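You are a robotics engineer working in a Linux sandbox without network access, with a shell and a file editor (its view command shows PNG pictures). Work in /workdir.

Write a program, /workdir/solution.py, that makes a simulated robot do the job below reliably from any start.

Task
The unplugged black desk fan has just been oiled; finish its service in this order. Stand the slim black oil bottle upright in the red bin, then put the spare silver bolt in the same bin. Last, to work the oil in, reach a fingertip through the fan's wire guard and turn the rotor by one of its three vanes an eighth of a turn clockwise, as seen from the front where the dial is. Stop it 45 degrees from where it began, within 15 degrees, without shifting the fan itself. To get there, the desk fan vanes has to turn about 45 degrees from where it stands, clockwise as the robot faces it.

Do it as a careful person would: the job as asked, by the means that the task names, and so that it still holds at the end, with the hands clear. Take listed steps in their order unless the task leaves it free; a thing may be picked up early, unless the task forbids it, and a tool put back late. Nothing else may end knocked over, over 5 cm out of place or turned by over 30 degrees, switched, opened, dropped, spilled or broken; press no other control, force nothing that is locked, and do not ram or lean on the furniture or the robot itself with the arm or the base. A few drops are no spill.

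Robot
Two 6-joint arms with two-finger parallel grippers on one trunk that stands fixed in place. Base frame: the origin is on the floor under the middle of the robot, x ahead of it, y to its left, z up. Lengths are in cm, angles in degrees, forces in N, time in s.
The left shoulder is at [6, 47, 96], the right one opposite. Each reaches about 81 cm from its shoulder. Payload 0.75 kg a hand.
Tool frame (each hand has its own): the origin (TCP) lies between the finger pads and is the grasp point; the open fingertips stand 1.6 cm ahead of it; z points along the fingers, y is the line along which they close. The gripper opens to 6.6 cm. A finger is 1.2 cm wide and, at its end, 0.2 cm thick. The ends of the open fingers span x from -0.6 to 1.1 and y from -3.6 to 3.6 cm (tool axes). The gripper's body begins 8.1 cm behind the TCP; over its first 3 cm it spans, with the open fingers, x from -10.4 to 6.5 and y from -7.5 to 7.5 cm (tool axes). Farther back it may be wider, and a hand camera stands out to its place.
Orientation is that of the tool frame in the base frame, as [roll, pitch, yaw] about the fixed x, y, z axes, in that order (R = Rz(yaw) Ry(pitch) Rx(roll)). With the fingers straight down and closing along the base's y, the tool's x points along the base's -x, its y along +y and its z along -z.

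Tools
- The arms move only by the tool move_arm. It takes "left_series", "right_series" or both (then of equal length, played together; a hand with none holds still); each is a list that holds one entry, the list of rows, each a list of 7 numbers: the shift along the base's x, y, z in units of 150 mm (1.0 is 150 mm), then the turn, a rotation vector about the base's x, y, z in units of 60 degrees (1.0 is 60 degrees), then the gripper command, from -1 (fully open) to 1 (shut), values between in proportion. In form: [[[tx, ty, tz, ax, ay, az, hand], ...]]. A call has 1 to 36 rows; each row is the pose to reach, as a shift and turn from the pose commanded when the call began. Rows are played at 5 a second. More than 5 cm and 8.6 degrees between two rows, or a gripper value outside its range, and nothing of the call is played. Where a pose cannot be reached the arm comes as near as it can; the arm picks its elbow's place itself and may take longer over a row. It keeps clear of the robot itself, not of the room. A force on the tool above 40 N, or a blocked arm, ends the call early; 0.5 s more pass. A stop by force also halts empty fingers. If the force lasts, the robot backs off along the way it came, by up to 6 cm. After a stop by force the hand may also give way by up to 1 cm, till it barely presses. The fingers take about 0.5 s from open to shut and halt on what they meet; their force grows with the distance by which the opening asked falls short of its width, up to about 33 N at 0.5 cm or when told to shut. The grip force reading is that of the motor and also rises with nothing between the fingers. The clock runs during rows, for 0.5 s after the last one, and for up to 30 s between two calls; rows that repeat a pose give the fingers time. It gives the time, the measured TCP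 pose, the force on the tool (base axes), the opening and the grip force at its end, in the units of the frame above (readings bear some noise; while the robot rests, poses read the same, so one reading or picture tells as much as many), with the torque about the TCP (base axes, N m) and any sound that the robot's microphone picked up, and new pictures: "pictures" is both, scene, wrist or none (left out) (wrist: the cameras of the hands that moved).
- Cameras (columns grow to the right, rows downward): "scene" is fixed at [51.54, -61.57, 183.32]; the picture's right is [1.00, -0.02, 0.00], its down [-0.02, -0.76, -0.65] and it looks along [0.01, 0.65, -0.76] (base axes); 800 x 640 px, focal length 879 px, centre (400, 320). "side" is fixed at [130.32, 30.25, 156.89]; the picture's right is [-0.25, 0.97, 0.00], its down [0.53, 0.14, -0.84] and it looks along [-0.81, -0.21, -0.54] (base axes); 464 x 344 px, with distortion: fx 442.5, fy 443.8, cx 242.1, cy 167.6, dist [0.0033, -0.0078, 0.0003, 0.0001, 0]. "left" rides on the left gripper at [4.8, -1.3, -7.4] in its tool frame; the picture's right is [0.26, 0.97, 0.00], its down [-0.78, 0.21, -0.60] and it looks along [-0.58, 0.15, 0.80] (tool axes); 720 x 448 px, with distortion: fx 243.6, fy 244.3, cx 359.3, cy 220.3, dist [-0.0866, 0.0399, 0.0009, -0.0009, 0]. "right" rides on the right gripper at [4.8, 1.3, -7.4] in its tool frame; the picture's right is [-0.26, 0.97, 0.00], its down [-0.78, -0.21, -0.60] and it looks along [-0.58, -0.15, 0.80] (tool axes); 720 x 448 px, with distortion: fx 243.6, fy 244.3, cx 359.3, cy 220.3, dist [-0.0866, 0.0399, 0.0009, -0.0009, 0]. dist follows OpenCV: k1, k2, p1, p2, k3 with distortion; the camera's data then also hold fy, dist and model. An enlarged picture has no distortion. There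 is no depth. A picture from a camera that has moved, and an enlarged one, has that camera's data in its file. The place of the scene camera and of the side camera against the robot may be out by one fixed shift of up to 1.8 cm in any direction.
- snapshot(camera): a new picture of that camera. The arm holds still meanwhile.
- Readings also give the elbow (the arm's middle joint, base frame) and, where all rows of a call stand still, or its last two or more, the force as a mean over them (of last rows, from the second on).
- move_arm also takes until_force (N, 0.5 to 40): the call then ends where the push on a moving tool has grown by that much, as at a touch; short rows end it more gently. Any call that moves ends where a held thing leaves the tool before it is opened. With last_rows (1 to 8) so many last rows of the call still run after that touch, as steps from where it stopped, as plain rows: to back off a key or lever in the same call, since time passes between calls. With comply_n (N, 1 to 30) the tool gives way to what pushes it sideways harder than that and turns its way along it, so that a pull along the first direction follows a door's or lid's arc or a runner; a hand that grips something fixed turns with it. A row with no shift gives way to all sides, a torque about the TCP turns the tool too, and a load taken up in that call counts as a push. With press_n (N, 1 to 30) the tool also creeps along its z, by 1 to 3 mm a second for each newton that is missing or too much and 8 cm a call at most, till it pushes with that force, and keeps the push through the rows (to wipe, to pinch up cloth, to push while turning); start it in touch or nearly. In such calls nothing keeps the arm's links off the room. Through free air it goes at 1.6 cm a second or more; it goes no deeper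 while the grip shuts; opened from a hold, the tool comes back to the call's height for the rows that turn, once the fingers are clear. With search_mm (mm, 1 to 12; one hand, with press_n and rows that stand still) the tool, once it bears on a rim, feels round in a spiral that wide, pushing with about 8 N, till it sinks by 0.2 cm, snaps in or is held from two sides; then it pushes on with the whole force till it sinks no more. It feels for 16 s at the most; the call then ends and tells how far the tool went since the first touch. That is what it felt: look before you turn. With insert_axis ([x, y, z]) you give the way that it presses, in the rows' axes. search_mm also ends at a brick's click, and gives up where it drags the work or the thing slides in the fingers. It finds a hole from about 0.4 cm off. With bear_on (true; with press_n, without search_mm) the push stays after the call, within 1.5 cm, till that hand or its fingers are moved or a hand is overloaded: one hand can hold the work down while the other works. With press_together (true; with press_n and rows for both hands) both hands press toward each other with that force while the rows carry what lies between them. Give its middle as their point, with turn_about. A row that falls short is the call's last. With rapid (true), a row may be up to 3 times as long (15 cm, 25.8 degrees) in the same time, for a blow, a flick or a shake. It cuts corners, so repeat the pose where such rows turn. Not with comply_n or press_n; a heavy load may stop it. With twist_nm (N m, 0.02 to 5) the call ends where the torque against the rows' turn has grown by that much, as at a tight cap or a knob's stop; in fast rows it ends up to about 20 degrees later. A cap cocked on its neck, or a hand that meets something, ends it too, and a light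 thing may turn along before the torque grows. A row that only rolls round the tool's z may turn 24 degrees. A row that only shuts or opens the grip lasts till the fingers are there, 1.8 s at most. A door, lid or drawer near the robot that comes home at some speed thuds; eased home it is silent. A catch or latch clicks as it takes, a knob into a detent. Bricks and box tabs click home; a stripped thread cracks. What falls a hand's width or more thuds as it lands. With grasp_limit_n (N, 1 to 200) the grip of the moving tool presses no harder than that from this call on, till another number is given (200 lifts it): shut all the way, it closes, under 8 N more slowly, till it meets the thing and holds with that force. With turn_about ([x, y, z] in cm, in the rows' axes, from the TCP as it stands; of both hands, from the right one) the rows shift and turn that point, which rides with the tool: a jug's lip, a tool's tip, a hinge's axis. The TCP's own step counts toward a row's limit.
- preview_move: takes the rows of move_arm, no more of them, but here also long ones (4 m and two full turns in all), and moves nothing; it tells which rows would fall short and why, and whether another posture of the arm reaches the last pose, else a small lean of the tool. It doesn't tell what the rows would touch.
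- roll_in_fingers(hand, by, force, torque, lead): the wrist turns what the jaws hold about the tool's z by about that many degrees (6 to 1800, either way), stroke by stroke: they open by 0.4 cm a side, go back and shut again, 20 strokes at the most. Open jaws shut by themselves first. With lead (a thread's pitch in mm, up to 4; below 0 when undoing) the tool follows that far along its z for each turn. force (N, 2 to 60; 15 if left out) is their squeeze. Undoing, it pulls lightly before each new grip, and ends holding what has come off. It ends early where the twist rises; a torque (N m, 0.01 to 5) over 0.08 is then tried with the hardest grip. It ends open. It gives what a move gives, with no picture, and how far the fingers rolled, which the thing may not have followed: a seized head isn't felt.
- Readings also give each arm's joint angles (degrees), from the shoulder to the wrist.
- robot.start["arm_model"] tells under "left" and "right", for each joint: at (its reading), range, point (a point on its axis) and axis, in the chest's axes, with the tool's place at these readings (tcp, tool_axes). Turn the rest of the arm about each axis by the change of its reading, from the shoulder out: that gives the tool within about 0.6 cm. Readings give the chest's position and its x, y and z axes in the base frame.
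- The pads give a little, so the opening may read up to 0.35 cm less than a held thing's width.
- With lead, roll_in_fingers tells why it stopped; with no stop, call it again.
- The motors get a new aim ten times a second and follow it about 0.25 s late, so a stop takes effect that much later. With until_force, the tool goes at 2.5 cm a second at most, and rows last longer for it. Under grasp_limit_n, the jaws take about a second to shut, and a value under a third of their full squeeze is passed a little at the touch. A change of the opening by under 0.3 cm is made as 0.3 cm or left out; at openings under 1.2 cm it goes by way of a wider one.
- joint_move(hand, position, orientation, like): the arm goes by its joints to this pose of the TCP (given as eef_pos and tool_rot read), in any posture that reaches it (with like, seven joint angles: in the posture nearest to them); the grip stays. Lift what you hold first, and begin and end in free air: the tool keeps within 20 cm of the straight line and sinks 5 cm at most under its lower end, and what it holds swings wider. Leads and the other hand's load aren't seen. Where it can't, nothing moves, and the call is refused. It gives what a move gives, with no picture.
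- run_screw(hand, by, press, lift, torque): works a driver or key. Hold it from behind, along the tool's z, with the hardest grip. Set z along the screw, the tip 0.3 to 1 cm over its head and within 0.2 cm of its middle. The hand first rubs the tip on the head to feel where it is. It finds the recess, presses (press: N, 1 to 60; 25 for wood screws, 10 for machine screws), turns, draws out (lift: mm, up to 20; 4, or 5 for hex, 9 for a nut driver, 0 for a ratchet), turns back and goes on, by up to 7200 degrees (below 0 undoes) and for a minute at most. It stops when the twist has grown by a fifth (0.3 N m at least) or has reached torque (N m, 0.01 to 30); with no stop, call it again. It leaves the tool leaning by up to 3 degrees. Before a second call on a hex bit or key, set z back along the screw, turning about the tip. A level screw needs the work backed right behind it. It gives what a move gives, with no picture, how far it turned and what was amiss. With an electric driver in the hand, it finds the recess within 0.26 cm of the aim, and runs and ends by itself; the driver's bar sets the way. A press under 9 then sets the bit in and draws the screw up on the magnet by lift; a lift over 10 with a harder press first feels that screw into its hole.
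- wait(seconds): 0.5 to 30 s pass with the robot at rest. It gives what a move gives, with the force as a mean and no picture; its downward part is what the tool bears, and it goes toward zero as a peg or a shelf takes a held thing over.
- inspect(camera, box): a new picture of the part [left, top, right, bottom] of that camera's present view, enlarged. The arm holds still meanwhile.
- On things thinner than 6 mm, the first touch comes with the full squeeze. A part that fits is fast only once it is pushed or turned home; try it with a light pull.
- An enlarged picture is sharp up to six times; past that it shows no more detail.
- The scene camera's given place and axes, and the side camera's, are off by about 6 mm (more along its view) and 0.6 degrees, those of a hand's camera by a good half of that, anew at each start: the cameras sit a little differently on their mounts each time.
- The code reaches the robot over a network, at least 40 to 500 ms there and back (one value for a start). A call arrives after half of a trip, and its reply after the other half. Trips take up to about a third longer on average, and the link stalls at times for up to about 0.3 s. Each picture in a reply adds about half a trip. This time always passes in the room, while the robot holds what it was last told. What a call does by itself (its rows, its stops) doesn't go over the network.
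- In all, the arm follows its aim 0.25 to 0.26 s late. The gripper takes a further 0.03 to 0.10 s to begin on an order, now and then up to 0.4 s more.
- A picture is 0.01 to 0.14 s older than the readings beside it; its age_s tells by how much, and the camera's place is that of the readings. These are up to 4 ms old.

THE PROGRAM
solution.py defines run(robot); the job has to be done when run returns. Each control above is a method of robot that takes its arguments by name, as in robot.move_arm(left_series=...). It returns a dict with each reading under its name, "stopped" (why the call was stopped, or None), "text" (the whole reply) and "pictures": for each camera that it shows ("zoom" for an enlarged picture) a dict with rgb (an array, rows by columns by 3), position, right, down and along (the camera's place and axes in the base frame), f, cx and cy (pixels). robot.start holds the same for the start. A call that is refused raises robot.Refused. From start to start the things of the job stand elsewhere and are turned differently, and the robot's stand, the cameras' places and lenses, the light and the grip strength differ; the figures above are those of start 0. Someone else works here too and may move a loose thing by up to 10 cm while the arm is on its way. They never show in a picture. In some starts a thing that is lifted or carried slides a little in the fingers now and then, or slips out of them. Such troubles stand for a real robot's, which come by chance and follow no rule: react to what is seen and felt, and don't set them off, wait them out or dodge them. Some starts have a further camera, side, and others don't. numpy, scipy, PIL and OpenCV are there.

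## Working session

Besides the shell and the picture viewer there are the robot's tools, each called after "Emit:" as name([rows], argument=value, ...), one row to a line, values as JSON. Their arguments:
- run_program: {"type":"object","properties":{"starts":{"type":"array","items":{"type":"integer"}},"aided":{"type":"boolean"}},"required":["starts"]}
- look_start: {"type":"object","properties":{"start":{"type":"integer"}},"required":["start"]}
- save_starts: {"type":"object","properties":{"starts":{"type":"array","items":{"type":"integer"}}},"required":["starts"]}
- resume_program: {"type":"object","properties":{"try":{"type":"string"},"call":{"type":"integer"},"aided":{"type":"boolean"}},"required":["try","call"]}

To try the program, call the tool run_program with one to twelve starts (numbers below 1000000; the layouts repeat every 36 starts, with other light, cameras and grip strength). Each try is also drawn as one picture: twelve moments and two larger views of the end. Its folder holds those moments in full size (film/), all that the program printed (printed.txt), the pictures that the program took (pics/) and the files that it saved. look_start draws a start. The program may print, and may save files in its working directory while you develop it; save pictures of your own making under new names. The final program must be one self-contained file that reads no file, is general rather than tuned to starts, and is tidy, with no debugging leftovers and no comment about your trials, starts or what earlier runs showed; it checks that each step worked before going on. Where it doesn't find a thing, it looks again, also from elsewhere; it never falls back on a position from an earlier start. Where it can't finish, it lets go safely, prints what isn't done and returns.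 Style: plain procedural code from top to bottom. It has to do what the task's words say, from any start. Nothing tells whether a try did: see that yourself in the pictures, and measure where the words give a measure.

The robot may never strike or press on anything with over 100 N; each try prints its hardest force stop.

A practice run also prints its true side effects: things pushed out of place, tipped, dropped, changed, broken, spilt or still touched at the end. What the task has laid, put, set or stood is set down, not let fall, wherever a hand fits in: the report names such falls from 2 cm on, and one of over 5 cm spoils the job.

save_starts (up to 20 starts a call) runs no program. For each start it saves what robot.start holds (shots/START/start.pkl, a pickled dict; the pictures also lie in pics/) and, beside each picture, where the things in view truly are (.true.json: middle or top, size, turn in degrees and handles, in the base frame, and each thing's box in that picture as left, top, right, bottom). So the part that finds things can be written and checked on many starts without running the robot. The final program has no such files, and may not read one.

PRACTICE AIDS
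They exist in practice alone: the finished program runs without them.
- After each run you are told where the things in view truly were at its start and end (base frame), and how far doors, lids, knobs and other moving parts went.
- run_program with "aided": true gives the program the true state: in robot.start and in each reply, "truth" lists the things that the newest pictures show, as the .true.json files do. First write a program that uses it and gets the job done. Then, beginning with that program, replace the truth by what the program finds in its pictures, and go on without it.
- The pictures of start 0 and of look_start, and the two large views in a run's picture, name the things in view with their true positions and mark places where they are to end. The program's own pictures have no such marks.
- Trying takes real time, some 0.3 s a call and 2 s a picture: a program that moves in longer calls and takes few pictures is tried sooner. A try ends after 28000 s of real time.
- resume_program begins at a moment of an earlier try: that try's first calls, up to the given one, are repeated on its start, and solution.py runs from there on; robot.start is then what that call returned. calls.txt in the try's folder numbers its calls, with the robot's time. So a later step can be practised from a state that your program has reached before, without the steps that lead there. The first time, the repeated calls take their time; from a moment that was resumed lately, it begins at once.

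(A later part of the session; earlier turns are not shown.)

```bash
cd /workdir && cat src/g_look.py src/h_true.py
```

```text
# ---------------------------------------------------------------- looking and travelling

SEEN = {"bin": 0.3, "foot": 0.09, "bottle": 0.25, "bolt": 0.25}  # The least score at which a thing counts as seen.

# Places from which a hand camera surveys the table: position, heading, tilt and spin. The first is the arm's rest.
LOOKOUTS = {"left": [(38, 19, 115, -35, 26, 0), (52, 17, 111, -35, 42, 160), (45, 3, 112, -48, 20, 0)],
            "right": [(38, -19, 113, 15, 34, 0), (47, -20, 109, 30, 45, -160), (42, -34, 112, 25, 15, 0)]}


def travel(robot, arm, world, goal, load=None):
    return any(play(robot, arm, plan_way(arm, world, goal, load)) for _ in range(3))


def stand_off(robot, arm, world, place):
    """Take the open hand to a lookout."""
    goal = inverse(arm, np.array(place[:3], float), about(Z, place[3]) @ about(Y, 180 - place[4]) @ about(Z, place[5]))
    if np.abs(goal - arm["q"]).max() > 4:
        travel(robot, arm, world, goal)
    if arm["opening"] < OPEN:
        play(robot, arm, [arm["q"]], opening=OPEN, hold=2)


def fixed_views(robot, shifts):
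    """New pictures of the fixed cameras, each with the shift that brings it into line with the arms."""
    return [{**carried(robot.snapshot(camera=camera)["pictures"][camera], shift, np.eye(3)), "name": camera}
            for camera, shift in shifts.items()]


def near(reach, yaw):
    """The span in which to search for a thing that rests on the table."""
    return reach, 0.3, yaw, 0.3


def on_table(name, pose):
    (p, R), height = levelled(name, pose)
    return np.r_[p[:2], TABLE + height], np.eye(3) if name == "foot" else R


def find(views, world, name, last=None):
    """Look for a thing all over the table; the pose that the views together support best, or None.
    The first view that shows it well has the last word on its place."""
    guesses = {"bin": [(0, np.eye(3), 180, 6000)], "foot": [(0, np.eye(3), 1, 3000)], "bolt": [(0.85, LYING, 180, 20000)],
               "bottle": [(STANDING, np.eye(3), 1, 6000), (1.75, LYING, 180, 8000)]}[name]
    candidates = []
    for view in views:
        candidates += [fit_thing(view, name, (np.array([62, -5, TABLE + height]), R), near((16, 38), yaw), count)
                       for height, R, yaw, count in guesses]
        if last is not None:
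            candidates.append(refit(view, {**world, name: on_table(name, last)}, name, near(4, 20)))
        if name == "bolt" and "bin" in world:
            inside = {**world, name: (world["bin"][0] + 1.1 * Z, LYING)}
            candidates.append(refit(view, inside, name, near(7, 180), 4000))
    best, most, tried = None, SEEN[name], []
    for pose, score in sorted(candidates, key=lambda candidate: -candidate[1]):
        if score < 0.03 or any(norm(pose[0] - p) < 3 for p in tried):
            continue
        tried.append(pose[0])
        for flip in (0, 180) if name in RODS and pose[1][2, 2] < 0.7 else (0,):
            guess = {**world, name: (pose[0], about(Z, flip) @ pose[1])}
            fits = [refit(view, guess, name, near(3.5, 12)) for view in views]
            support = sum(max(score, 0) for _, score in fits)
            if support > most:
                best, most = next(fit for fit, score in fits if score > support / (len(views) + 2)), support
    return best and on_table(name, best)


def locate(views, world, shifts):
    """The things that the views show. The bin serves to bring the fixed cameras into line with the first view."""
    found = {}
    for name in ("bin", "foot", "bottle", "bolt"):
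        pose = find(views, found, name, world.get(name))
        if pose is not None:
            found[name] = pose
        for k, view in enumerate(views):
            if pose is not None and name == "bin" and "name" in view:
                fit, score = refit(view, found, name, near(4, 12))
                shift = (pose[0] - fit[0]) * (score > 0.35)
                views[k], shifts[view["name"]] = carried(view, shift, np.eye(3)), shifts[view["name"]] + shift
    return found


def survey(robot, arms, shifts, world):
    """Find the things anew with all cameras. While one is missing, look from other places as well."""
    views = []
    for k in range(3):
        for hand, arm in arms.items():
            stand_off(robot, arm, world, LOOKOUTS[hand][k])
        views = [look(robot, arm) for arm in arms.values()] + (views or fixed_views(robot, shifts))
        found = locate(views, world, shifts)
        world.update(found)
        if len(found) == 4:
            break
    for hand, arm in arms.items():
        stand_off(robot, arm, world, LOOKOUTS[hand][0])
    for name in set(world) - set(found):
        del world[name]


# ---------------------------------------------------------------- calibrating the arms on the fan's guard
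# The errors are nine for each arm (six joints and the shoulder's place) and three for the fan (x, y and its turn).

ERROR_SIZES = np.array([2, 0.5, 0.5, 5, 2.5, 3, 1, 0.6, 1] * 2 + [4, 4, 3])
ARM_ERRORS = {"left": slice(0, 9), "right": slice(9, 18)}

# Places from which a hand camera looks at the guard, in unlike postures. Headings count from the way to the fan.
GUARD_VIEWS = {"left": [(32, 3, 108, 45, 85, 70), (46, 4, 124, 25, 85, -150), (47, 2, 123, -5, 75, 10),
                        (46, 6, 105, -50, 65, -65), (46, 4, 110, -55, 100, -90)],
               "right": [(47, -23, 113, 20, 25, 15), (47, -47, 112, 15, 70, 115), (47, -19, 120, 65, 90, 95),
                         (47, -33, 124, -35, 85, 145), (46, -14, 109, -10, 90, 125)]}


def expected_guard(sight, errors):
    """The guard's pose in the tool frame, if the readings have these errors."""
    error = errors[ARM_ERRORS[sight["arm"]["hand"]]]
    p, R = linkage(sight["arm"], sight["q"] + error[:6])[2:]
    return (sight["rim"] + errors[18:] * [1, 1, 0] - p - error[6:]) @ R, R.T @ about(Z, errors[20])


def misfit(sight, errors, with_roll=True):
    """How far the guard is seen from where it is expected, in units of the usual scatter."""
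    p, R = expected_guard(sight, errors)
    twist = turn_vector(R.T @ sight["guard"][1])
    return np.r_[(sight["guard"][0] - p) / 0.2, with_roll * wrap(twist[0], WIRE_PITCH) / 0.8, twist[1:] / 1.2]


def explain_sights(sights):
    """The errors that account for the sights of the guard, or None if too few of them agree."""
    errors, agreed = 0 * ERROR_SIZES, []
    for pivot_share in (1, 0, 0.5, 1):
        for k, sight in enumerate(sights):
            if k not in agreed:
                guess = expected_guard(sight, errors)
                pivot = guess[0] + pivot_share * (sight["view"]["position"] - guess[0])
                guard, score = find_guard(sight["view"], guess, pivot)
                if score > sight["score"]:
                    sight.update(guard=guard, score=score)
        clear = [k for k, sight in enumerate(sights) if sight["score"] > 0.3]
        for with_roll in (False, True):
            errors = least_squares(lambda x: np.concatenate([misfit(sights[k], x, with_roll) for k in clear] + [x / ERROR_SIZES]),
                                   errors, loss="cauchy" if with_roll else "soft_l1", f_scale=2).x
        agreed = [k for k in clear if norm(misfit(sights[k], errors)) < 6]
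        if len(agreed) == len(sights):
            break
    hands = [sights[k]["arm"]["hand"] for k in agreed]
    return errors if min(map(hands.count, ARM_ERRORS)) >= 3 else None


def calibrate_arms(robot, arms, world):
    """Correct both arms' readings, so that they and the fan agree. False if the guard was not seen well enough."""
    rim, sights = world["foot"][0] + FOOT_TO_RIM, []
    for hand, arm in arms.items():
        for x, y, z, facing, tilt, spin in GUARD_VIEWS[hand]:
            stand_off(robot, arm, world, (x, y, z, facing + angle(rim[1] - y, rim[0] - x), tilt, spin))
            sights.append(dict(view=take_picture(robot, arm), q=arm["q"], arm=arm, rim=rim, score=0))
        stand_off(robot, arm, world, LOOKOUTS[hand][0])
    errors = explain_sights(sights)
    if errors is None:
        return False
    for hand, arm in arms.items():
        joints, shift = np.split(errors[ARM_ERRORS[hand]], [6])
        arm.update(offset=joints, shift=shift, shoulder=arm["shoulder"] + shift, q=arm["q"] + joints, aim=arm["aim"] + joints)
        arm["pose"] = linkage(arm, arm["q"])[2:]
    return True
```

```bash
cd /workdir && cat src/i_carry.py src/j_rotor.py src/z_run.py
```

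```text
# ---------------------------------------------------------------- bottle and bolt

def holding(arm, name):
    low, high = RODS[name]["widths"]
    return low < arm["width"] < high


def touch_down(robot, arm, pose, low):
    """Creep down toward a height over a pose. Returns the height at which the hand is held up, or None."""
    heights, stops, held_up = [arm["pose"][0][2] - pose[0][2]], 0, False
    for aim in np.linspace(heights[0], low, int(abs(heights[0] - low) / 0.4) + 2)[1:]:
        stops += not play(robot, arm, [inverse(arm, *raised(pose, aim))], learn=0)
        heights.append(arm["pose"][0][2] - pose[0][2])
        held_up = stops > 1 or (heights[-1] > aim + 1 and heights[-3:][0] - heights[-1] < 0.25)
        if held_up:
            break
    play(robot, arm, [arm["q"]], learn=0, ease=True)
    return heights[-1] if held_up else None


def let_go(robot, arm, name):
    """Open a little and draw back."""
    play(robot, arm, [arm["q"]], opening=max(arm["opening"], RODS[name]["opening"][0]), hold=3, learn=0)
    pose = arm["pose"]
    move(robot, arm, backed(name, pose, 4), step=0.7, learn=0)
    move(robot, arm, backed(name, pose, 12), step=1.5)


def held_pose(arm, hold):
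    p, R = arm["pose"]
    side = unit(np.cross(Y, hold[1]))
    return p + R @ hold[0], R @ np.column_stack([side, np.cross(hold[1], side), hold[1]])


def hold_of(arm, pose):
    """The hold on a thing at a pose, once the fingers have centred it."""
    p, R = arm["pose"]
    return R.T @ (pose[0] - p) * [1, 0, 1], unit(R.T @ pose[1][:, 2] * [1, 0, 1])


def choose_plan(arms, world, name, failed):
    """The best way to the bin: straight there if that is easy, else by way of a spot where the other arm takes over."""
    def burden(plan):
        return plan["cost"] + failed.count(plan["arm"]["hand"])

    plans = [plan_carry(arm, world, name) for arm in arms.values()]
    for arm, partner in (("right", "left"), ("left", "left"), ("left", "right")):
        if min(map(burden, plans)) > (RODS[name]["easy"] if arm == "right" else BLOCKED):
            plans.append(plan_carry(arms[arm], world, name, arms[partner]))
    return min((plan for plan in plans if plan["cost"] < BLOCKED), key=burden, default=None)


def still_there(robot, arm, world, name):
    """Find a thing more exactly with the hand's camera. False if it is no longer where it was."""
    pose, score = refit(look(robot, arm), world, name, near(2.5, 20), 1500)
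    if score < 0.7 * SEEN[name] or norm(pose[0] - world[name][0]) > 2:
        return False
    world[name] = on_table(name, pose)
    return True


def pick_up(robot, plan, world, name):
    """Close in on a thing look by look, grip it and lift it. Returns the load, or None."""
    arm, rod = plan["arm"], RODS[name]

    def grip_pose():
        return taking(arm, name, world[name][0], world[name][1][:, 2], *plan["x"][:4])[0]

    far, close = rod["looks"]
    if not (travel(robot, arm, world, inverse(arm, *backed(name, grip_pose(), far))) and still_there(robot, arm, world, name)):
        return None
    ready = (move(robot, arm, backed(name, grip_pose(), close), step=1.2, opening=rod["opening"][1])
             and still_there(robot, arm, world, name)
             and move(robot, arm, backed(name, grip_pose(), 2), step=0.7))
    if ready and name == "bolt":
        ready = abs(touch_down(robot, arm, grip_pose(), -2) or 0) < 0.8
    elif ready:
        ready = move(robot, arm, grip_pose(), step=0.5)
    if ready:
        load = dict(name=name, hold=hold_of(arm, world[name]))
        play(robot, arm, [arm["q"]], opening=0, hold=3, learn=0)
        if holding(arm, name):
            move(robot, arm, raised(arm["pose"], 3), step=0.7, learn=0)
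        if holding(arm, name):
            return load
    let_go(robot, arm, name)
    return None


def watch(robot, arms, shifts, arm):
    """What the other hand's camera and the fixed ones see of a hand at work."""
    return [look(robot, other) for other in arms.values() if other is not arm] + fixed_views(robot, shifts)


def bin_moved(views, shifts, world):
    """Whether the bin now stands elsewhere; if so, its new pose is noted."""
    pose = find(views, {}, "bin", world["bin"])
    if pose is None:
        return False
    swing = wrap(turn_vector(pose[1] @ world["bin"][1].T)[2], 180)
    if norm(pose[0] - world["bin"][0]) < 1.2 and abs(swing) < 7:
        return False
    world.update(locate(views, world, shifts))
    return True


def put_down(robot, arms, shifts, plan, world, load):
    """Carry the load to its spot and set it down. If the bin will not take it, it goes on the table."""
    arm, name = plan["arm"], load["name"]
    for partner in [plan["partner"]] * 3 + [arm]:
        world.pop(name, None)
        plan = plan_carry(arm, world, name, partner, load["hold"])
        if plan["cost"] > BLOCKED and partner is not arm:
            continue
        spot = leaving(arm, world, name, load["hold"], partner is None, *plan["x"][4:10])[0]
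        there = travel(robot, arm, world, inverse(arm, *raised(spot, ABOVE if partner is None else 4)), load)
        if not holding(arm, name):
            return
        if partner is None and bin_moved(watch(robot, arms, shifts, arm), shifts, world) or not there:
            continue
        height = touch_down(robot, arm, spot, -3 - plan["x"][6] if name == "bottle" or partner else -1)
        if height is None or height < 2.5 or partner is not None:
            break
        move(robot, arm, raised(spot, ABOVE), step=0.8, learn=0)
    else:
        touch_down(robot, arm, arm["pose"], -15)
    world[name] = held_pose(arm, load["hold"])
    let_go(robot, arm, name)


def is_put_away(world, name):
    return in_bin(world, name) and (name == "bolt" or world[name][1][2, 2] > 0.9)


def fill_bin(robot, arms, shifts, world):
    """Bring first the bottle, then the bolt into the bin, and see after each carry how the things stand."""
    failed = []
    for _ in range(10):
        survey(robot, arms, shifts, world)
        name = "bolt" if is_put_away(world, "bottle") else "bottle"
        if is_put_away(world, name):
            return
        for needed, words in (("bin", "red bin"), ("foot", "fan"), (name, name)):
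            if needed not in world:
                raise Trouble("no camera shows the " + words)
        plan = choose_plan(arms, world, name, failed)
        if plan is None:
            raise Trouble("neither arm has room to bring the %s to the bin" % name)
        load = pick_up(robot, plan, world, name)
        if load is None:
            failed.append(plan["arm"]["hand"])
        else:
            failed.clear()
            put_down(robot, arms, shifts, plan, world, load)
    raise Trouble("the %s does not stay in the bin" % name)


# ---------------------------------------------------------------- the rotor
# One finger of the open hand goes in flat through the guard's shoulder, between its front and its rim.

TIP = np.array([0.37, 3.37, 1.61])
FINGER = np.array([0, -sind(14.7), cosd(14.7)])
SHOULDER = (-2.77, 11.69)
DEEP = 2.5
LEAD, TRAIL = 12, 1  # Degrees before a vane's middle at which the finger goes in, and past it at which it pushes.


def upright(fan):
    """The fan's pose without the roll about its shaft, which the like wires leave open."""
    return fan[0], fan[1] @ about(X, -angle(fan[1][2, 1], fan[1][2, 2]))


def reaching(fan, a, depth):
    """The tool pose that has the fingertip 'depth' inside the guard at angle a. Low down, the wrist trails clear of the table."""
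    p, frame = upright(fan)
    x, z = -outward(a + 90), unit(X - outward(a))
    R = np.column_stack([x, np.cross(z, x), z]) @ about(np.cross(FINGER, X), np.clip(-0.3 * a, 0, 15))
    return p + frame @ (SHOULDER[0] * X + SHOULDER[1] * outward(a) + R @ (depth * FINGER - TIP)), frame @ R


def face_fan(robot, arm, world):
    """Look at the fan from the front. Returns its pose and the angle of a vane."""
    guess = world["foot"][0] + FOOT_TO_RIM
    for offset, facing in (((-31, -4, 1.5), 15), ((-34, -9, -3), 25), ((-28, 3, 5), 0)):
        stand_off(robot, arm, world, (*(guess + offset), facing, 34, 0))
        view = look(robot, arm)
        fan, score = find_guard(view, (guess, np.eye(3)), guess)
        vane, contrast = vane_angle(view, upright(fan))
        if score > 0.25 and contrast > 0.2:
            return fan, vane
    raise Trouble("the fan's guard and vanes cannot be made out")


def track_guard(robot, arm, fan, depth):
    """The fan's pose in a new picture of the hand, searched the wider the farther the finger still is from it."""
    view, tip = look(robot, arm), arm["pose"][0] + arm["pose"][1] @ TIP
    if depth < -2:
        return fit_guard(view, fan, tip, (2, 0.7), (6, 3, 2, 1.3), 300)
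    return fit_guard(view, fan, tip, (0.8, 0.25), (3, 2, 1.3), 30)


def stroke(robot, arm, world, fan, first, last):
    """Put the fingertip through the guard at one angle, sweep it clockwise to another, and draw it out backwards."""
    way = [(first, depth) for depth in (-3, -1.3, 0, 1)] + [(first - 2, 1.8)]
    way += [(a, DEEP) for a in np.linspace(first - 4, last, int((first - last) / 5.5) + 1)]
    a, depth = first, -7
    ran = (travel(robot, arm, world, inverse(arm, *reaching(fan, a, -14)))
           and move(robot, arm, reaching(fan, a, depth), step=1))
    for step in way:
        found, score = track_guard(robot, arm, fan, depth) if ran else (fan, 0)
        if score < 0.2:
            break
        fan, (a, depth) = found, step
        goal = reaching(fan, a, depth)
        ran = move(robot, arm, goal, step=1 if depth < 1.5 else 0.5, learn=0.7 * (depth < 0.5))
        ran = ran and (depth < -2 or (goal[0] - arm["pose"][0]) @ goal[1] @ FINGER < 0.7)
    for out, back in ((1.8, 3), (1, 4), (-1, 4), (-4, 6), (-12, 10)):
        if out < depth:
            found, score = track_guard(robot, arm, fan, depth) if depth > 0 else (fan, 0)
            fan, a, depth = found if score > 0.2 else fan, min(a + back, first), out
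            move(robot, arm, reaching(fan, a, depth), step=0.5 if depth > -2 else 1.5, learn=0)


def turn_rotor(robot, arm, world):
    """Turn the rotor 45 degrees clockwise, in further strokes if the view from the front shows that it fell short."""
    before, start = face_fan(robot, arm, world)
    fan, turned = before, 0
    for _ in range(4):
        strokes = [(vane - turned + LEAD, vane - 45 - TRAIL) for vane in start + np.array([-120, 0, 120])]
        costs = [max(strain(arm, without(world, "foot"), inverse(arm, *reaching(fan, a, depth)), OPEN)
                     for a, depth in ((first, -14), (first, DEEP), (last, DEEP))) for first, last in strokes]
        if min(costs) > BLOCKED:
            raise Trouble("no vane is within reach")
        stroke(robot, arm, world, fan, *strokes[np.argmin(costs)])
        fan, now = face_fan(robot, arm, world)
        turned = wrap(start - now - 30, 120) + 30
        if turned > 37:
            break
    if abs(turned - 45) > 13:
        raise Trouble("the rotor has turned by %.0f degrees" % turned)
    if norm(fan[0] - before[0]) > 1.5:
        raise Trouble("the fan has shifted")
    return turned


# ---------------------------------------------------------------- the job

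def get_ready(robot, arms, shifts, world):
    """Find the hand cameras' places and the fan, and calibrate the arms on it."""
    pictures = robot.start["pictures"]
    for hand, arm in arms.items():
        find_mount(arm, pictures[hand])
    world.update(locate([{**pictures[camera], "name": camera} for camera in shifts], world, shifts))
    for _ in range(3):
        if "foot" in world and calibrate_arms(robot, arms, world):
            return
        survey(robot, arms, shifts, world)
    raise Trouble("the fan's guard cannot be made out")


def run(robot):
    arms = {hand: make_arm(robot.start, hand) for hand in ("left", "right")}
    shifts = {camera: np.zeros(3) for camera in ("scene", "side") if camera in robot.start["pictures"]}
    world = {}
    try:
        get_ready(robot, arms, shifts, world)
        fill_bin(robot, arms, shifts, world)
        turned = turn_rotor(robot, arms["right"], world)
        print("Done: bottle and bolt are in the bin, and the rotor has turned by %.0f degrees." % turned)
    except (Trouble, robot.Refused) as trouble:
        steps = ["the %s into the bin" % name for name in RODS if not is_put_away(world, name)] + ["the rotor's turn"]
        print("Not done: %s; %s." % (", ".join(steps), trouble))
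```

```bash
cd /workdir && cat dev/trace.py dev/env.py dev/ev.py dev/ed.py dev/l1.py dev/fake.py; ls runs | tail -20; ls runs/023_start0 runs/023_start0/* | head -60
```

```text
# ================= dev tracing (not part of the solution)
import pickle, time, functools, traceback
np.set_printoptions(precision=1, suppress=True, linewidth=220)
LOG = []; STATE = dict(truth=None, calls=0, t=0, arms={}, world={}, load=None, tag='', reply=None)
def _tr(name):
    key = {'foot': 'vanes'}.get(name, name)
    c = [t for t in STATE['truth'] or [] if key in t['name'] and 'centre' in t and ('rework' in t['name'] or name != 'bin')]
    return c[0] if c else None
def _err(name, pose):
    t = _tr(name)
    if t is None: return '%s' % pose[0]
    c = np.array(t['centre']) + {'bin': [0, 0, -3], 'foot': [3.6, 0, -26.5]}.get(name, 0)
    return '%s d%s' % (pose[0], pose[0] - c)
OUT = []; T0 = time.time()
def say(*a): OUT.append(' '.join(map(str, ('[%d %.0fs]' % (STATE['calls'], STATE['t']),) + a)))
class Spy:
    def __init__(s, r): s.r = r; s.start = r.start; s.Refused = r.Refused; STATE['truth'] = r.start.get('truth')
    def __getattr__(s, k):
        def f(*a, **kw):
            rep = getattr(s.r, k)(*a, **kw); STATE['calls'] += 1; STATE['t'] = rep.get('time_s', STATE['t'])
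            STATE['pics'] = STATE.get('pics', 0) + len(rep.get('pictures') or {})
            if k == 'move_arm': STATE['reply'] = rep
            if rep.get('truth'): STATE['truth'] = rep['truth']
            if rep.get('stopped') or 'out of reach' in rep['text']: say('STOP', rep.get('stopped'), rep['text'][:160].replace('\n', ' '))
            for line in rep['text'].split('\n'):
                if 'sound' in line.lower() or 'heard' in line.lower(): say('SOUND', line[:120])
            return rep
        return f
def _keep(tag, view, **kw):
    v = {k: x for k, x in view.items() if k != 'colours'}
    v['rgb'] = cv2.imencode('.png', v['rgb'])[1]
    arms = {h: {k: a[k] for k in ('q', 'pose', 'width', 'shoulder', 'offset', 'shift')} for h, a in STATE['arms'].items()}
    LOG.append(dict(tag=tag, call=STATE['calls'], view=v, truth=STATE['truth'], arms=arms, world=dict(STATE['world']), load=STATE['load'] and dict(STATE['load']), **kw))
def _wrap(name, after=None, before=None):
    if name not in globals(): return
    f = globals()[name]
    def g(*a, **k):
        pre = before(*a, **k) if before else None
        r = f(*a, **k)
        if after: after(r, pre, *a, **k)
        return r
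    globals()[name] = g
def _tag(name): return lambda *a, **k: STATE.update(tag=name)
for _n in ('survey', 'still_there', 'watch', 'face_fan', 'track_guard'): _wrap(_n, before=_tag(_n))
_wrap('get_ready', before=lambda robot, arms, shifts, world: STATE.update(arms=arms, world=world))
_wrap('look', lambda r, pre, robot, arm: _keep(STATE['tag'], r, hand=arm['hand']))
_wrap('fixed_views', lambda r, pre, *a: [_keep(STATE['tag'], v) for v in r])
def _explain(r, pre, sights):
    for g in sights: _keep('guard', g['view'], hand=g['arm']['hand'], q=g['q'], rim=g['rim'], guard=g.get('guard'), score=g['score'])
    say('CAL', *['%d(%.0f)' % (100 * g['score'], norm(misfit(g, r)) if r is not None and 'guard' in g else -1) for g in sights], r, r is not None and _err('foot', (sights[0]['rim'] + r[18:] * [1, 1, 0] - FOOT_TO_RIM,)))
_wrap('explain_sights', _explain)
_scores = []
_wrap('refit', lambda r, pre, v, w, n, *a, **k: _scores.append('%.2f' % r[1]))
def _find(r, pre, views, w, n, last=None):
    if r: _scores.clear(); [refit(v, {**w, n: r}, n, near(2 + 2 * (n == 'bin'), 12), 200) for v in views]
    say(' find', n, r and _err(n, r), '' if not r or n == 'foot' else 'yaw %.0f' % angle(*r[1][1::-1, 0 if r[1][2, 2] > .7 else 2]), 'LYING' * bool(r and n == 'bottle' and r[1][2, 2] < .7), *_scores[-len(views):]); _scores.clear()
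_wrap('find', _find)
_wrap('still_there', lambda r, pre, robot, arm, w, n: say(' still', n, r, _err(n, w[n]), 'moved', w[n][0] - pre[0], _scores[-1]), lambda robot, arm, w, n: w[n])
_wrap('plan_carry', lambda r, pre, arm, w, n, *a, **k: say(' plan', n, arm['hand'], 'relay' if r['partner'] else 'direct', '%.2f' % r['cost'], r['x'][:10].round(1)) if r['cost'] < 5 or len(a) > 1 else 0)
def _tips(arm): return placed(np.array([(x, s * arm['width'] / 2, 1.61) for x in (.86, -.11) for s in (1, -1)]), *arm['pose'])[:, 2].min()
_wrap('touch_down', lambda r, pre, robot, arm, pose, *a: say(' touch', r and round(r, 2), 'off', arm['pose'][0] - pose[0], 'tips z %.2f' % _tips(arm), STATE['reply'][arm['hand'] + '_wrist_force'], 'w', arm['width']))
def _picked(r, pre, robot, plan, w, n):
    STATE['load'] = r and {**r, 'hand': plan['arm']['hand']}
    say('PICK', n, r and (r['hold'][0], 'ax %.0f' % angle(r['hold'][1][2], r['hold'][1][0])), 'w', plan['arm']['width'])
_wrap('pick_up', _picked)
def _watched(r, pre, robot, arms, shifts, arm):
    L = STATE['load']; say(' watch', _err(L['name'], held_pose(arm, L['hold'])), 'tilt', (_tr(L['name']) or {}).get('tilt'), 'w', arm['width'])
_wrap('watch', _watched)
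_wrap('put_down', lambda r, pre, robot, arms, shifts, plan, w, l: (say('PUT', l['name'], w.get(l['name'], [None])[0], 'w', plan['arm']['width']), STATE.update(load=None)))
def _track(r, pre, robot, arm, fan, depth):
    t = _tr('foot') or {}; p, R = arm['pose']; Q = (p + R @ TIP - r[0][0]) @ upright(r[0])[1]; LOG[-1].update(fan0=fan, fan=r[0], depth=depth)
    say(' guard d%.1f sc %.2f tip x %.2f r %.2f a %.1f jump %.2f' % (depth, r[1], Q[0], norm(Q[1:]), angle(Q[2], -Q[1]), norm((p + R @ TIP - fan[0]) @ upright(fan)[1] - Q)), 'true', t.get('pivot'), t.get('axis'), t.get('now'))
_wrap('track_guard', _track)
def _face(r, pre, robot, arm, w):
    LOG[-1].update(fan=r[0]); say('FACE', r[0][0], turn_vector(r[0][1]), 'vane', r[1], 'true', (_tr('foot') or {}).get('now'))
_wrap('face_fan', _face)
_run = run
def run(robot):
    try: _run(Spy(robot))
    except Exception: print(traceback.format_exc())
    finally: pickle.dump(LOG, open('log.pkl', 'wb')); open('trace.txt', 'w').write('\n'.join(OUT) + '\n'); print('wall %.0f cpu %.0f pics %d' % (time.time() - T0, time.process_time(), STATE.get('pics', 0)))
"""dev environment: loads src/*.py into one namespace"""
import glob,pickle,json,sys,time
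sys.path.insert(0,'/workdir/dev')
for _f in sorted(glob.glob('/workdir/src/[a-z]_*.py')): exec(compile(open(_f).read(),_f,'exec'))
import lay
np.set_printoptions(precision=2,suppress=True,linewidth=200)
def bgr(pic,k=1): return cv2.resize(np.ascontiguousarray(pic['rgb'][:,:,::-1]),None,fx=k,fy=k,interpolation=cv2.INTER_CUBIC)
def dots(m,pic,P,col=(0,0,255),k=1,r=1):
    for u in project(pic,P).reshape(-1,2):
        if np.abs(u).max()<3000: cv2.circle(m,tuple(int(v*16) for v in u*k-.5),int(r*16),col,-1,cv2.LINE_AA,4)
    return m
def crop(m,pic,p,half,k=1,size=None):
    u=(project(pic,p)*k).astype(int); h=int(half*k*pic['f']/norm(np.array(p)-pic['position']))
    c=cv2.getRectSubPix(m,(2*h,2*h),(float(u[0]),float(u[1])))
    return cv2.resize(c,(size,size),interpolation=cv2.INTER_CUBIC) if size else c
def sheet(name,ims,cols):
    ims=list(ims)
    while len(ims)%cols: ims.append(np.zeros_like(ims[0]))
    cv2.imwrite('/workdir/v/'+name+'.png',np.vstack([np.hstack(ims[i:i+cols]) for i in range(0,len(ims),cols)]))
def label(m,s): cv2.putText(m,str(s),(4,14),0,0.45,(0,255,255),1,cv2.LINE_AA); return m
def load(run):
    L=pickle.load(open(glob.glob('/workdir/runs/%s/log.pkl'%(run.replace(':','_start') if ':' in run else run+'*'))[0],'rb'))
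    for e in L:
        if 'view' in e: e['view']['rgb']=cv2.imdecode(e['view']['rgb'],1)
    return L
def tr(truth,name):
    c=[t for t in truth or [] if {'foot':'vanes','bin':'rework bin'}.get(name,name) in t['name'] and 'centre' in t]
    return c[0] if c else None
"""evaluation helpers on logged runs"""
from env import *
import re
def shift_of(run):
    s=[l for l in open(glob.glob('/workdir/runs/%s/trace.txt'%run.replace(':','_start'))[0]) if 'CAL' in l][-1]
    return np.array(re.findall(r'd\[(.*?)\]',s)[-1].split(),float)*[1,1,0]-[.2,0,0]
def true_world(e,sh):
    w={}
    for n in('bin','foot','bottle','bolt'):
        t=tr(e['truth'],n)
        if t is None: continue
        c=np.array(t['centre'])+sh
        if n=='bin': w[n]=np.r_[c[:2],85],about(Z,t['yaw'])
        if n=='foot': w[n]=np.r_[c[0]+3.6,c[1],85],np.eye(3)
        if n=='bottle': w[n]=c,np.eye(3)
        if n=='bolt': w[n]=np.r_[c[:2],85.85],about(Z,t['yaw'])@about(Y,-90)
    return w
def surveys(run):
    """groups of survey views with the true world"""
    L=load(run); sh=shift_of(run); out=[]; last=-9
    for e in L:
        if e['tag']!='survey': continue
        if e['call']-last>5: out.append([[],{}])
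        last=e['call']; out[-1][0].append(e['view']); out[-1][1].update(true_world(e,sh))
    return out
RUNS=['023:%d'%i for i in(0,3,5,10,13,19)]
def sub(f,a,b,n=1):
    f='/workdir/'+f; s=open(f).read(); assert s.count(a)==n,(f,a,s.count(a)); open(f,'w').write(s.replace(a,b))
def between(f,a,b,new):
    f='/workdir/'+f; s=open(f).read(); i=s.index(a); j=s.index(b,i+1) if b else len(s); open(f,'w').write(s[:i]+new+s[j:])
"""l1.py run:start:tag:name[:call,call] -> crops of logged views with the truth outline and scores"""
from env import *
def frame_shift(L):
    e=[e for e in L if e['tag']=='watch' or e['tag']=='still_there'][0]; t=tr(e['truth'],'foot')
    return np.zeros(3)
def outline(v,name,pose):
    (P,a,b),*_=SHAPES[name]; p,R=pose
    if name!='bin':
        side=unit(np.cross(R[:,2],Z if 'bolt' in name else v['position']-p)); R=np.stack([np.cross(side,R[:,2]),side,R[:,2]],-1)
    e=(v['position']-p)@R-P; return placed(P[(e*a).sum(1)*(e*b).sum(1)<0],p,R)
if __name__=='__main__':
  ims=[]
  for spec in sys.argv[1:]:
    run,st,tag,name,*calls=spec.split(':'); L=load(run+':'+st)
    for e in L:
        if e['tag']==tag and name in e['world'] and (not calls or str(e['call']) in calls[0].split(',')):
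            v=e['view']; f,s=refit(v,e['world'],name,near(2,15)); m=dots(bgr(v,1),v,outline(v,name,f),(0,255,255),1,1)
            ims.append(label(crop(m,v,f[0],{'bolt':6,'bottle':10,'bin':13}[name],1,240),'%s %d %s %.2f'%(st,e['call'],e.get('hand',v.get('name')),s)))
  sheet('m',ims,6)
"""a fake robot that replays nothing but checks the flow for crashes: ideal kinematics, the start's pictures"""
import sys,os,time; sys.path.insert(0,'/workdir'); sys.path.insert(0,'/workdir/dev'); os.chdir('/tmp')
import lay, solution as S, numpy as np
from scipy.spatial.transform import Rotation as Ro
class R:
    class Refused(Exception): pass
    def __init__(s,i):
        s.start=lay.start(i); s.pose={h:[np.array(s.start[h+'_eef_pos']),Ro.from_euler('xyz',s.start[h+'_tool_rot'],degrees=True)] for h in('left','right')}; s.w=dict(left=6.6,right=6.6); s.held=3.4
    def reply(s,cams=()):
        r=dict(stopped=None,text='',pictures={c:s.start['pictures'][c] for c in cams})
        for h,(p,o) in s.pose.items(): r.update({h+'_eef_pos':list(p),h+'_tool_rot':list(o.as_euler('xyz',degrees=True)),h+'_width':s.w[h],h+'_joint angles':[0,0,0,0,0,90,0],h+'_wrist_force':[0,0,0]})
        return r
    def move_arm(s,pictures=None,**k):
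        (key,(rows,)),=k.items(); h=key[:-7]; rows=np.array(rows,float); assert len(rows)<=36
        a=np.r_[np.zeros((1,7)),rows]; assert np.linalg.norm(np.diff(a[:,:3],axis=0),axis=1).max()*15<=5
        s.pose[h]=[s.pose[h][0]+15*rows[-1,:3],Ro.from_rotvec(60*rows[-1,3:6],degrees=True)*s.pose[h][1]]; s.w[h]=(1-rows[-1,6])*3.3 or s.held
        return s.reply([h] if pictures else [])
    def snapshot(s,camera): return s.reply([camera])
r=R(int(sys.argv[1])); import p1
W={n:p1.tpose(int(sys.argv[1]),n) for n in('bottle','bolt','bin','foot')}
_e=S.explain_sights; S.explain_sights=lambda s:0*S.ERROR_SIZES+.3
_l=S.locate
def locate(v,w,sh):
    _l(v[-1:],w,sh) if not w else 0
    return {n:S.on_table(n,w.get(n,W[n])) for n in W}
S.locate=locate; _r=S.refit
def refit(v,w,n,*a): _r(v,w,n,a[0],200); r.held=3.4 if n=='bottle' else .8 if n=='bolt' else r.held; return w[n],.5
S.refit=refit; S.fit_guard=lambda v,f,*a:(f,.5); V=[0,0,-45]; S.vane_angle=lambda *a:(V.pop(1),.5)
_f=S.find; S.find=lambda v,w,n,last=None:(_f(v[-1:],w,n,last),last)[1]
S.run(r); print(open('trace.txt').read()[-3500:])
019_start3
019_start5
020_start0
020_start36
020_start72
021_start0
021_start10
021_start13
021_start19
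021_start3
021_start5
022_start0
022_start10
022_start3
023_start0
023_start10
023_start13
023_start19
023_start3
023_start5
runs/023_start0/calls.txt
runs/023_start0/film.png
runs/023_start0/log.pkl
runs/023_start0/printed.txt
runs/023_start0/solution.py
runs/023_start0/trace.txt

runs/023_start0:
calls.txt
film
film.png
log.pkl
pics
printed.txt
solution.py
trace.txt

runs/023_start0/film:
00_0s.png
01_41s.png
02_68s.png
03_129s.png
04_187s.png
05_232s.png
06_299s.png
07_396s.png
08_491s.png
09_642s.png
10_762s.png
11_898s.png

runs/023_start0/pics:
000_left.json
000_left.png
000_right.json
000_right.png
000_scene.json
000_scene.png
000_side.json
000_side.png
003_left.json
003_left.png
006_left.json
006_left.png
010_left.json
010_left.png
013_left.json
013_left.png
016_left.json
016_left.png
021_right.json
021_right.png
024_right.json
024_right.png
027_right.json
027_right.png
031_right.json
031_right.png
034_right.json
034_right.png
```

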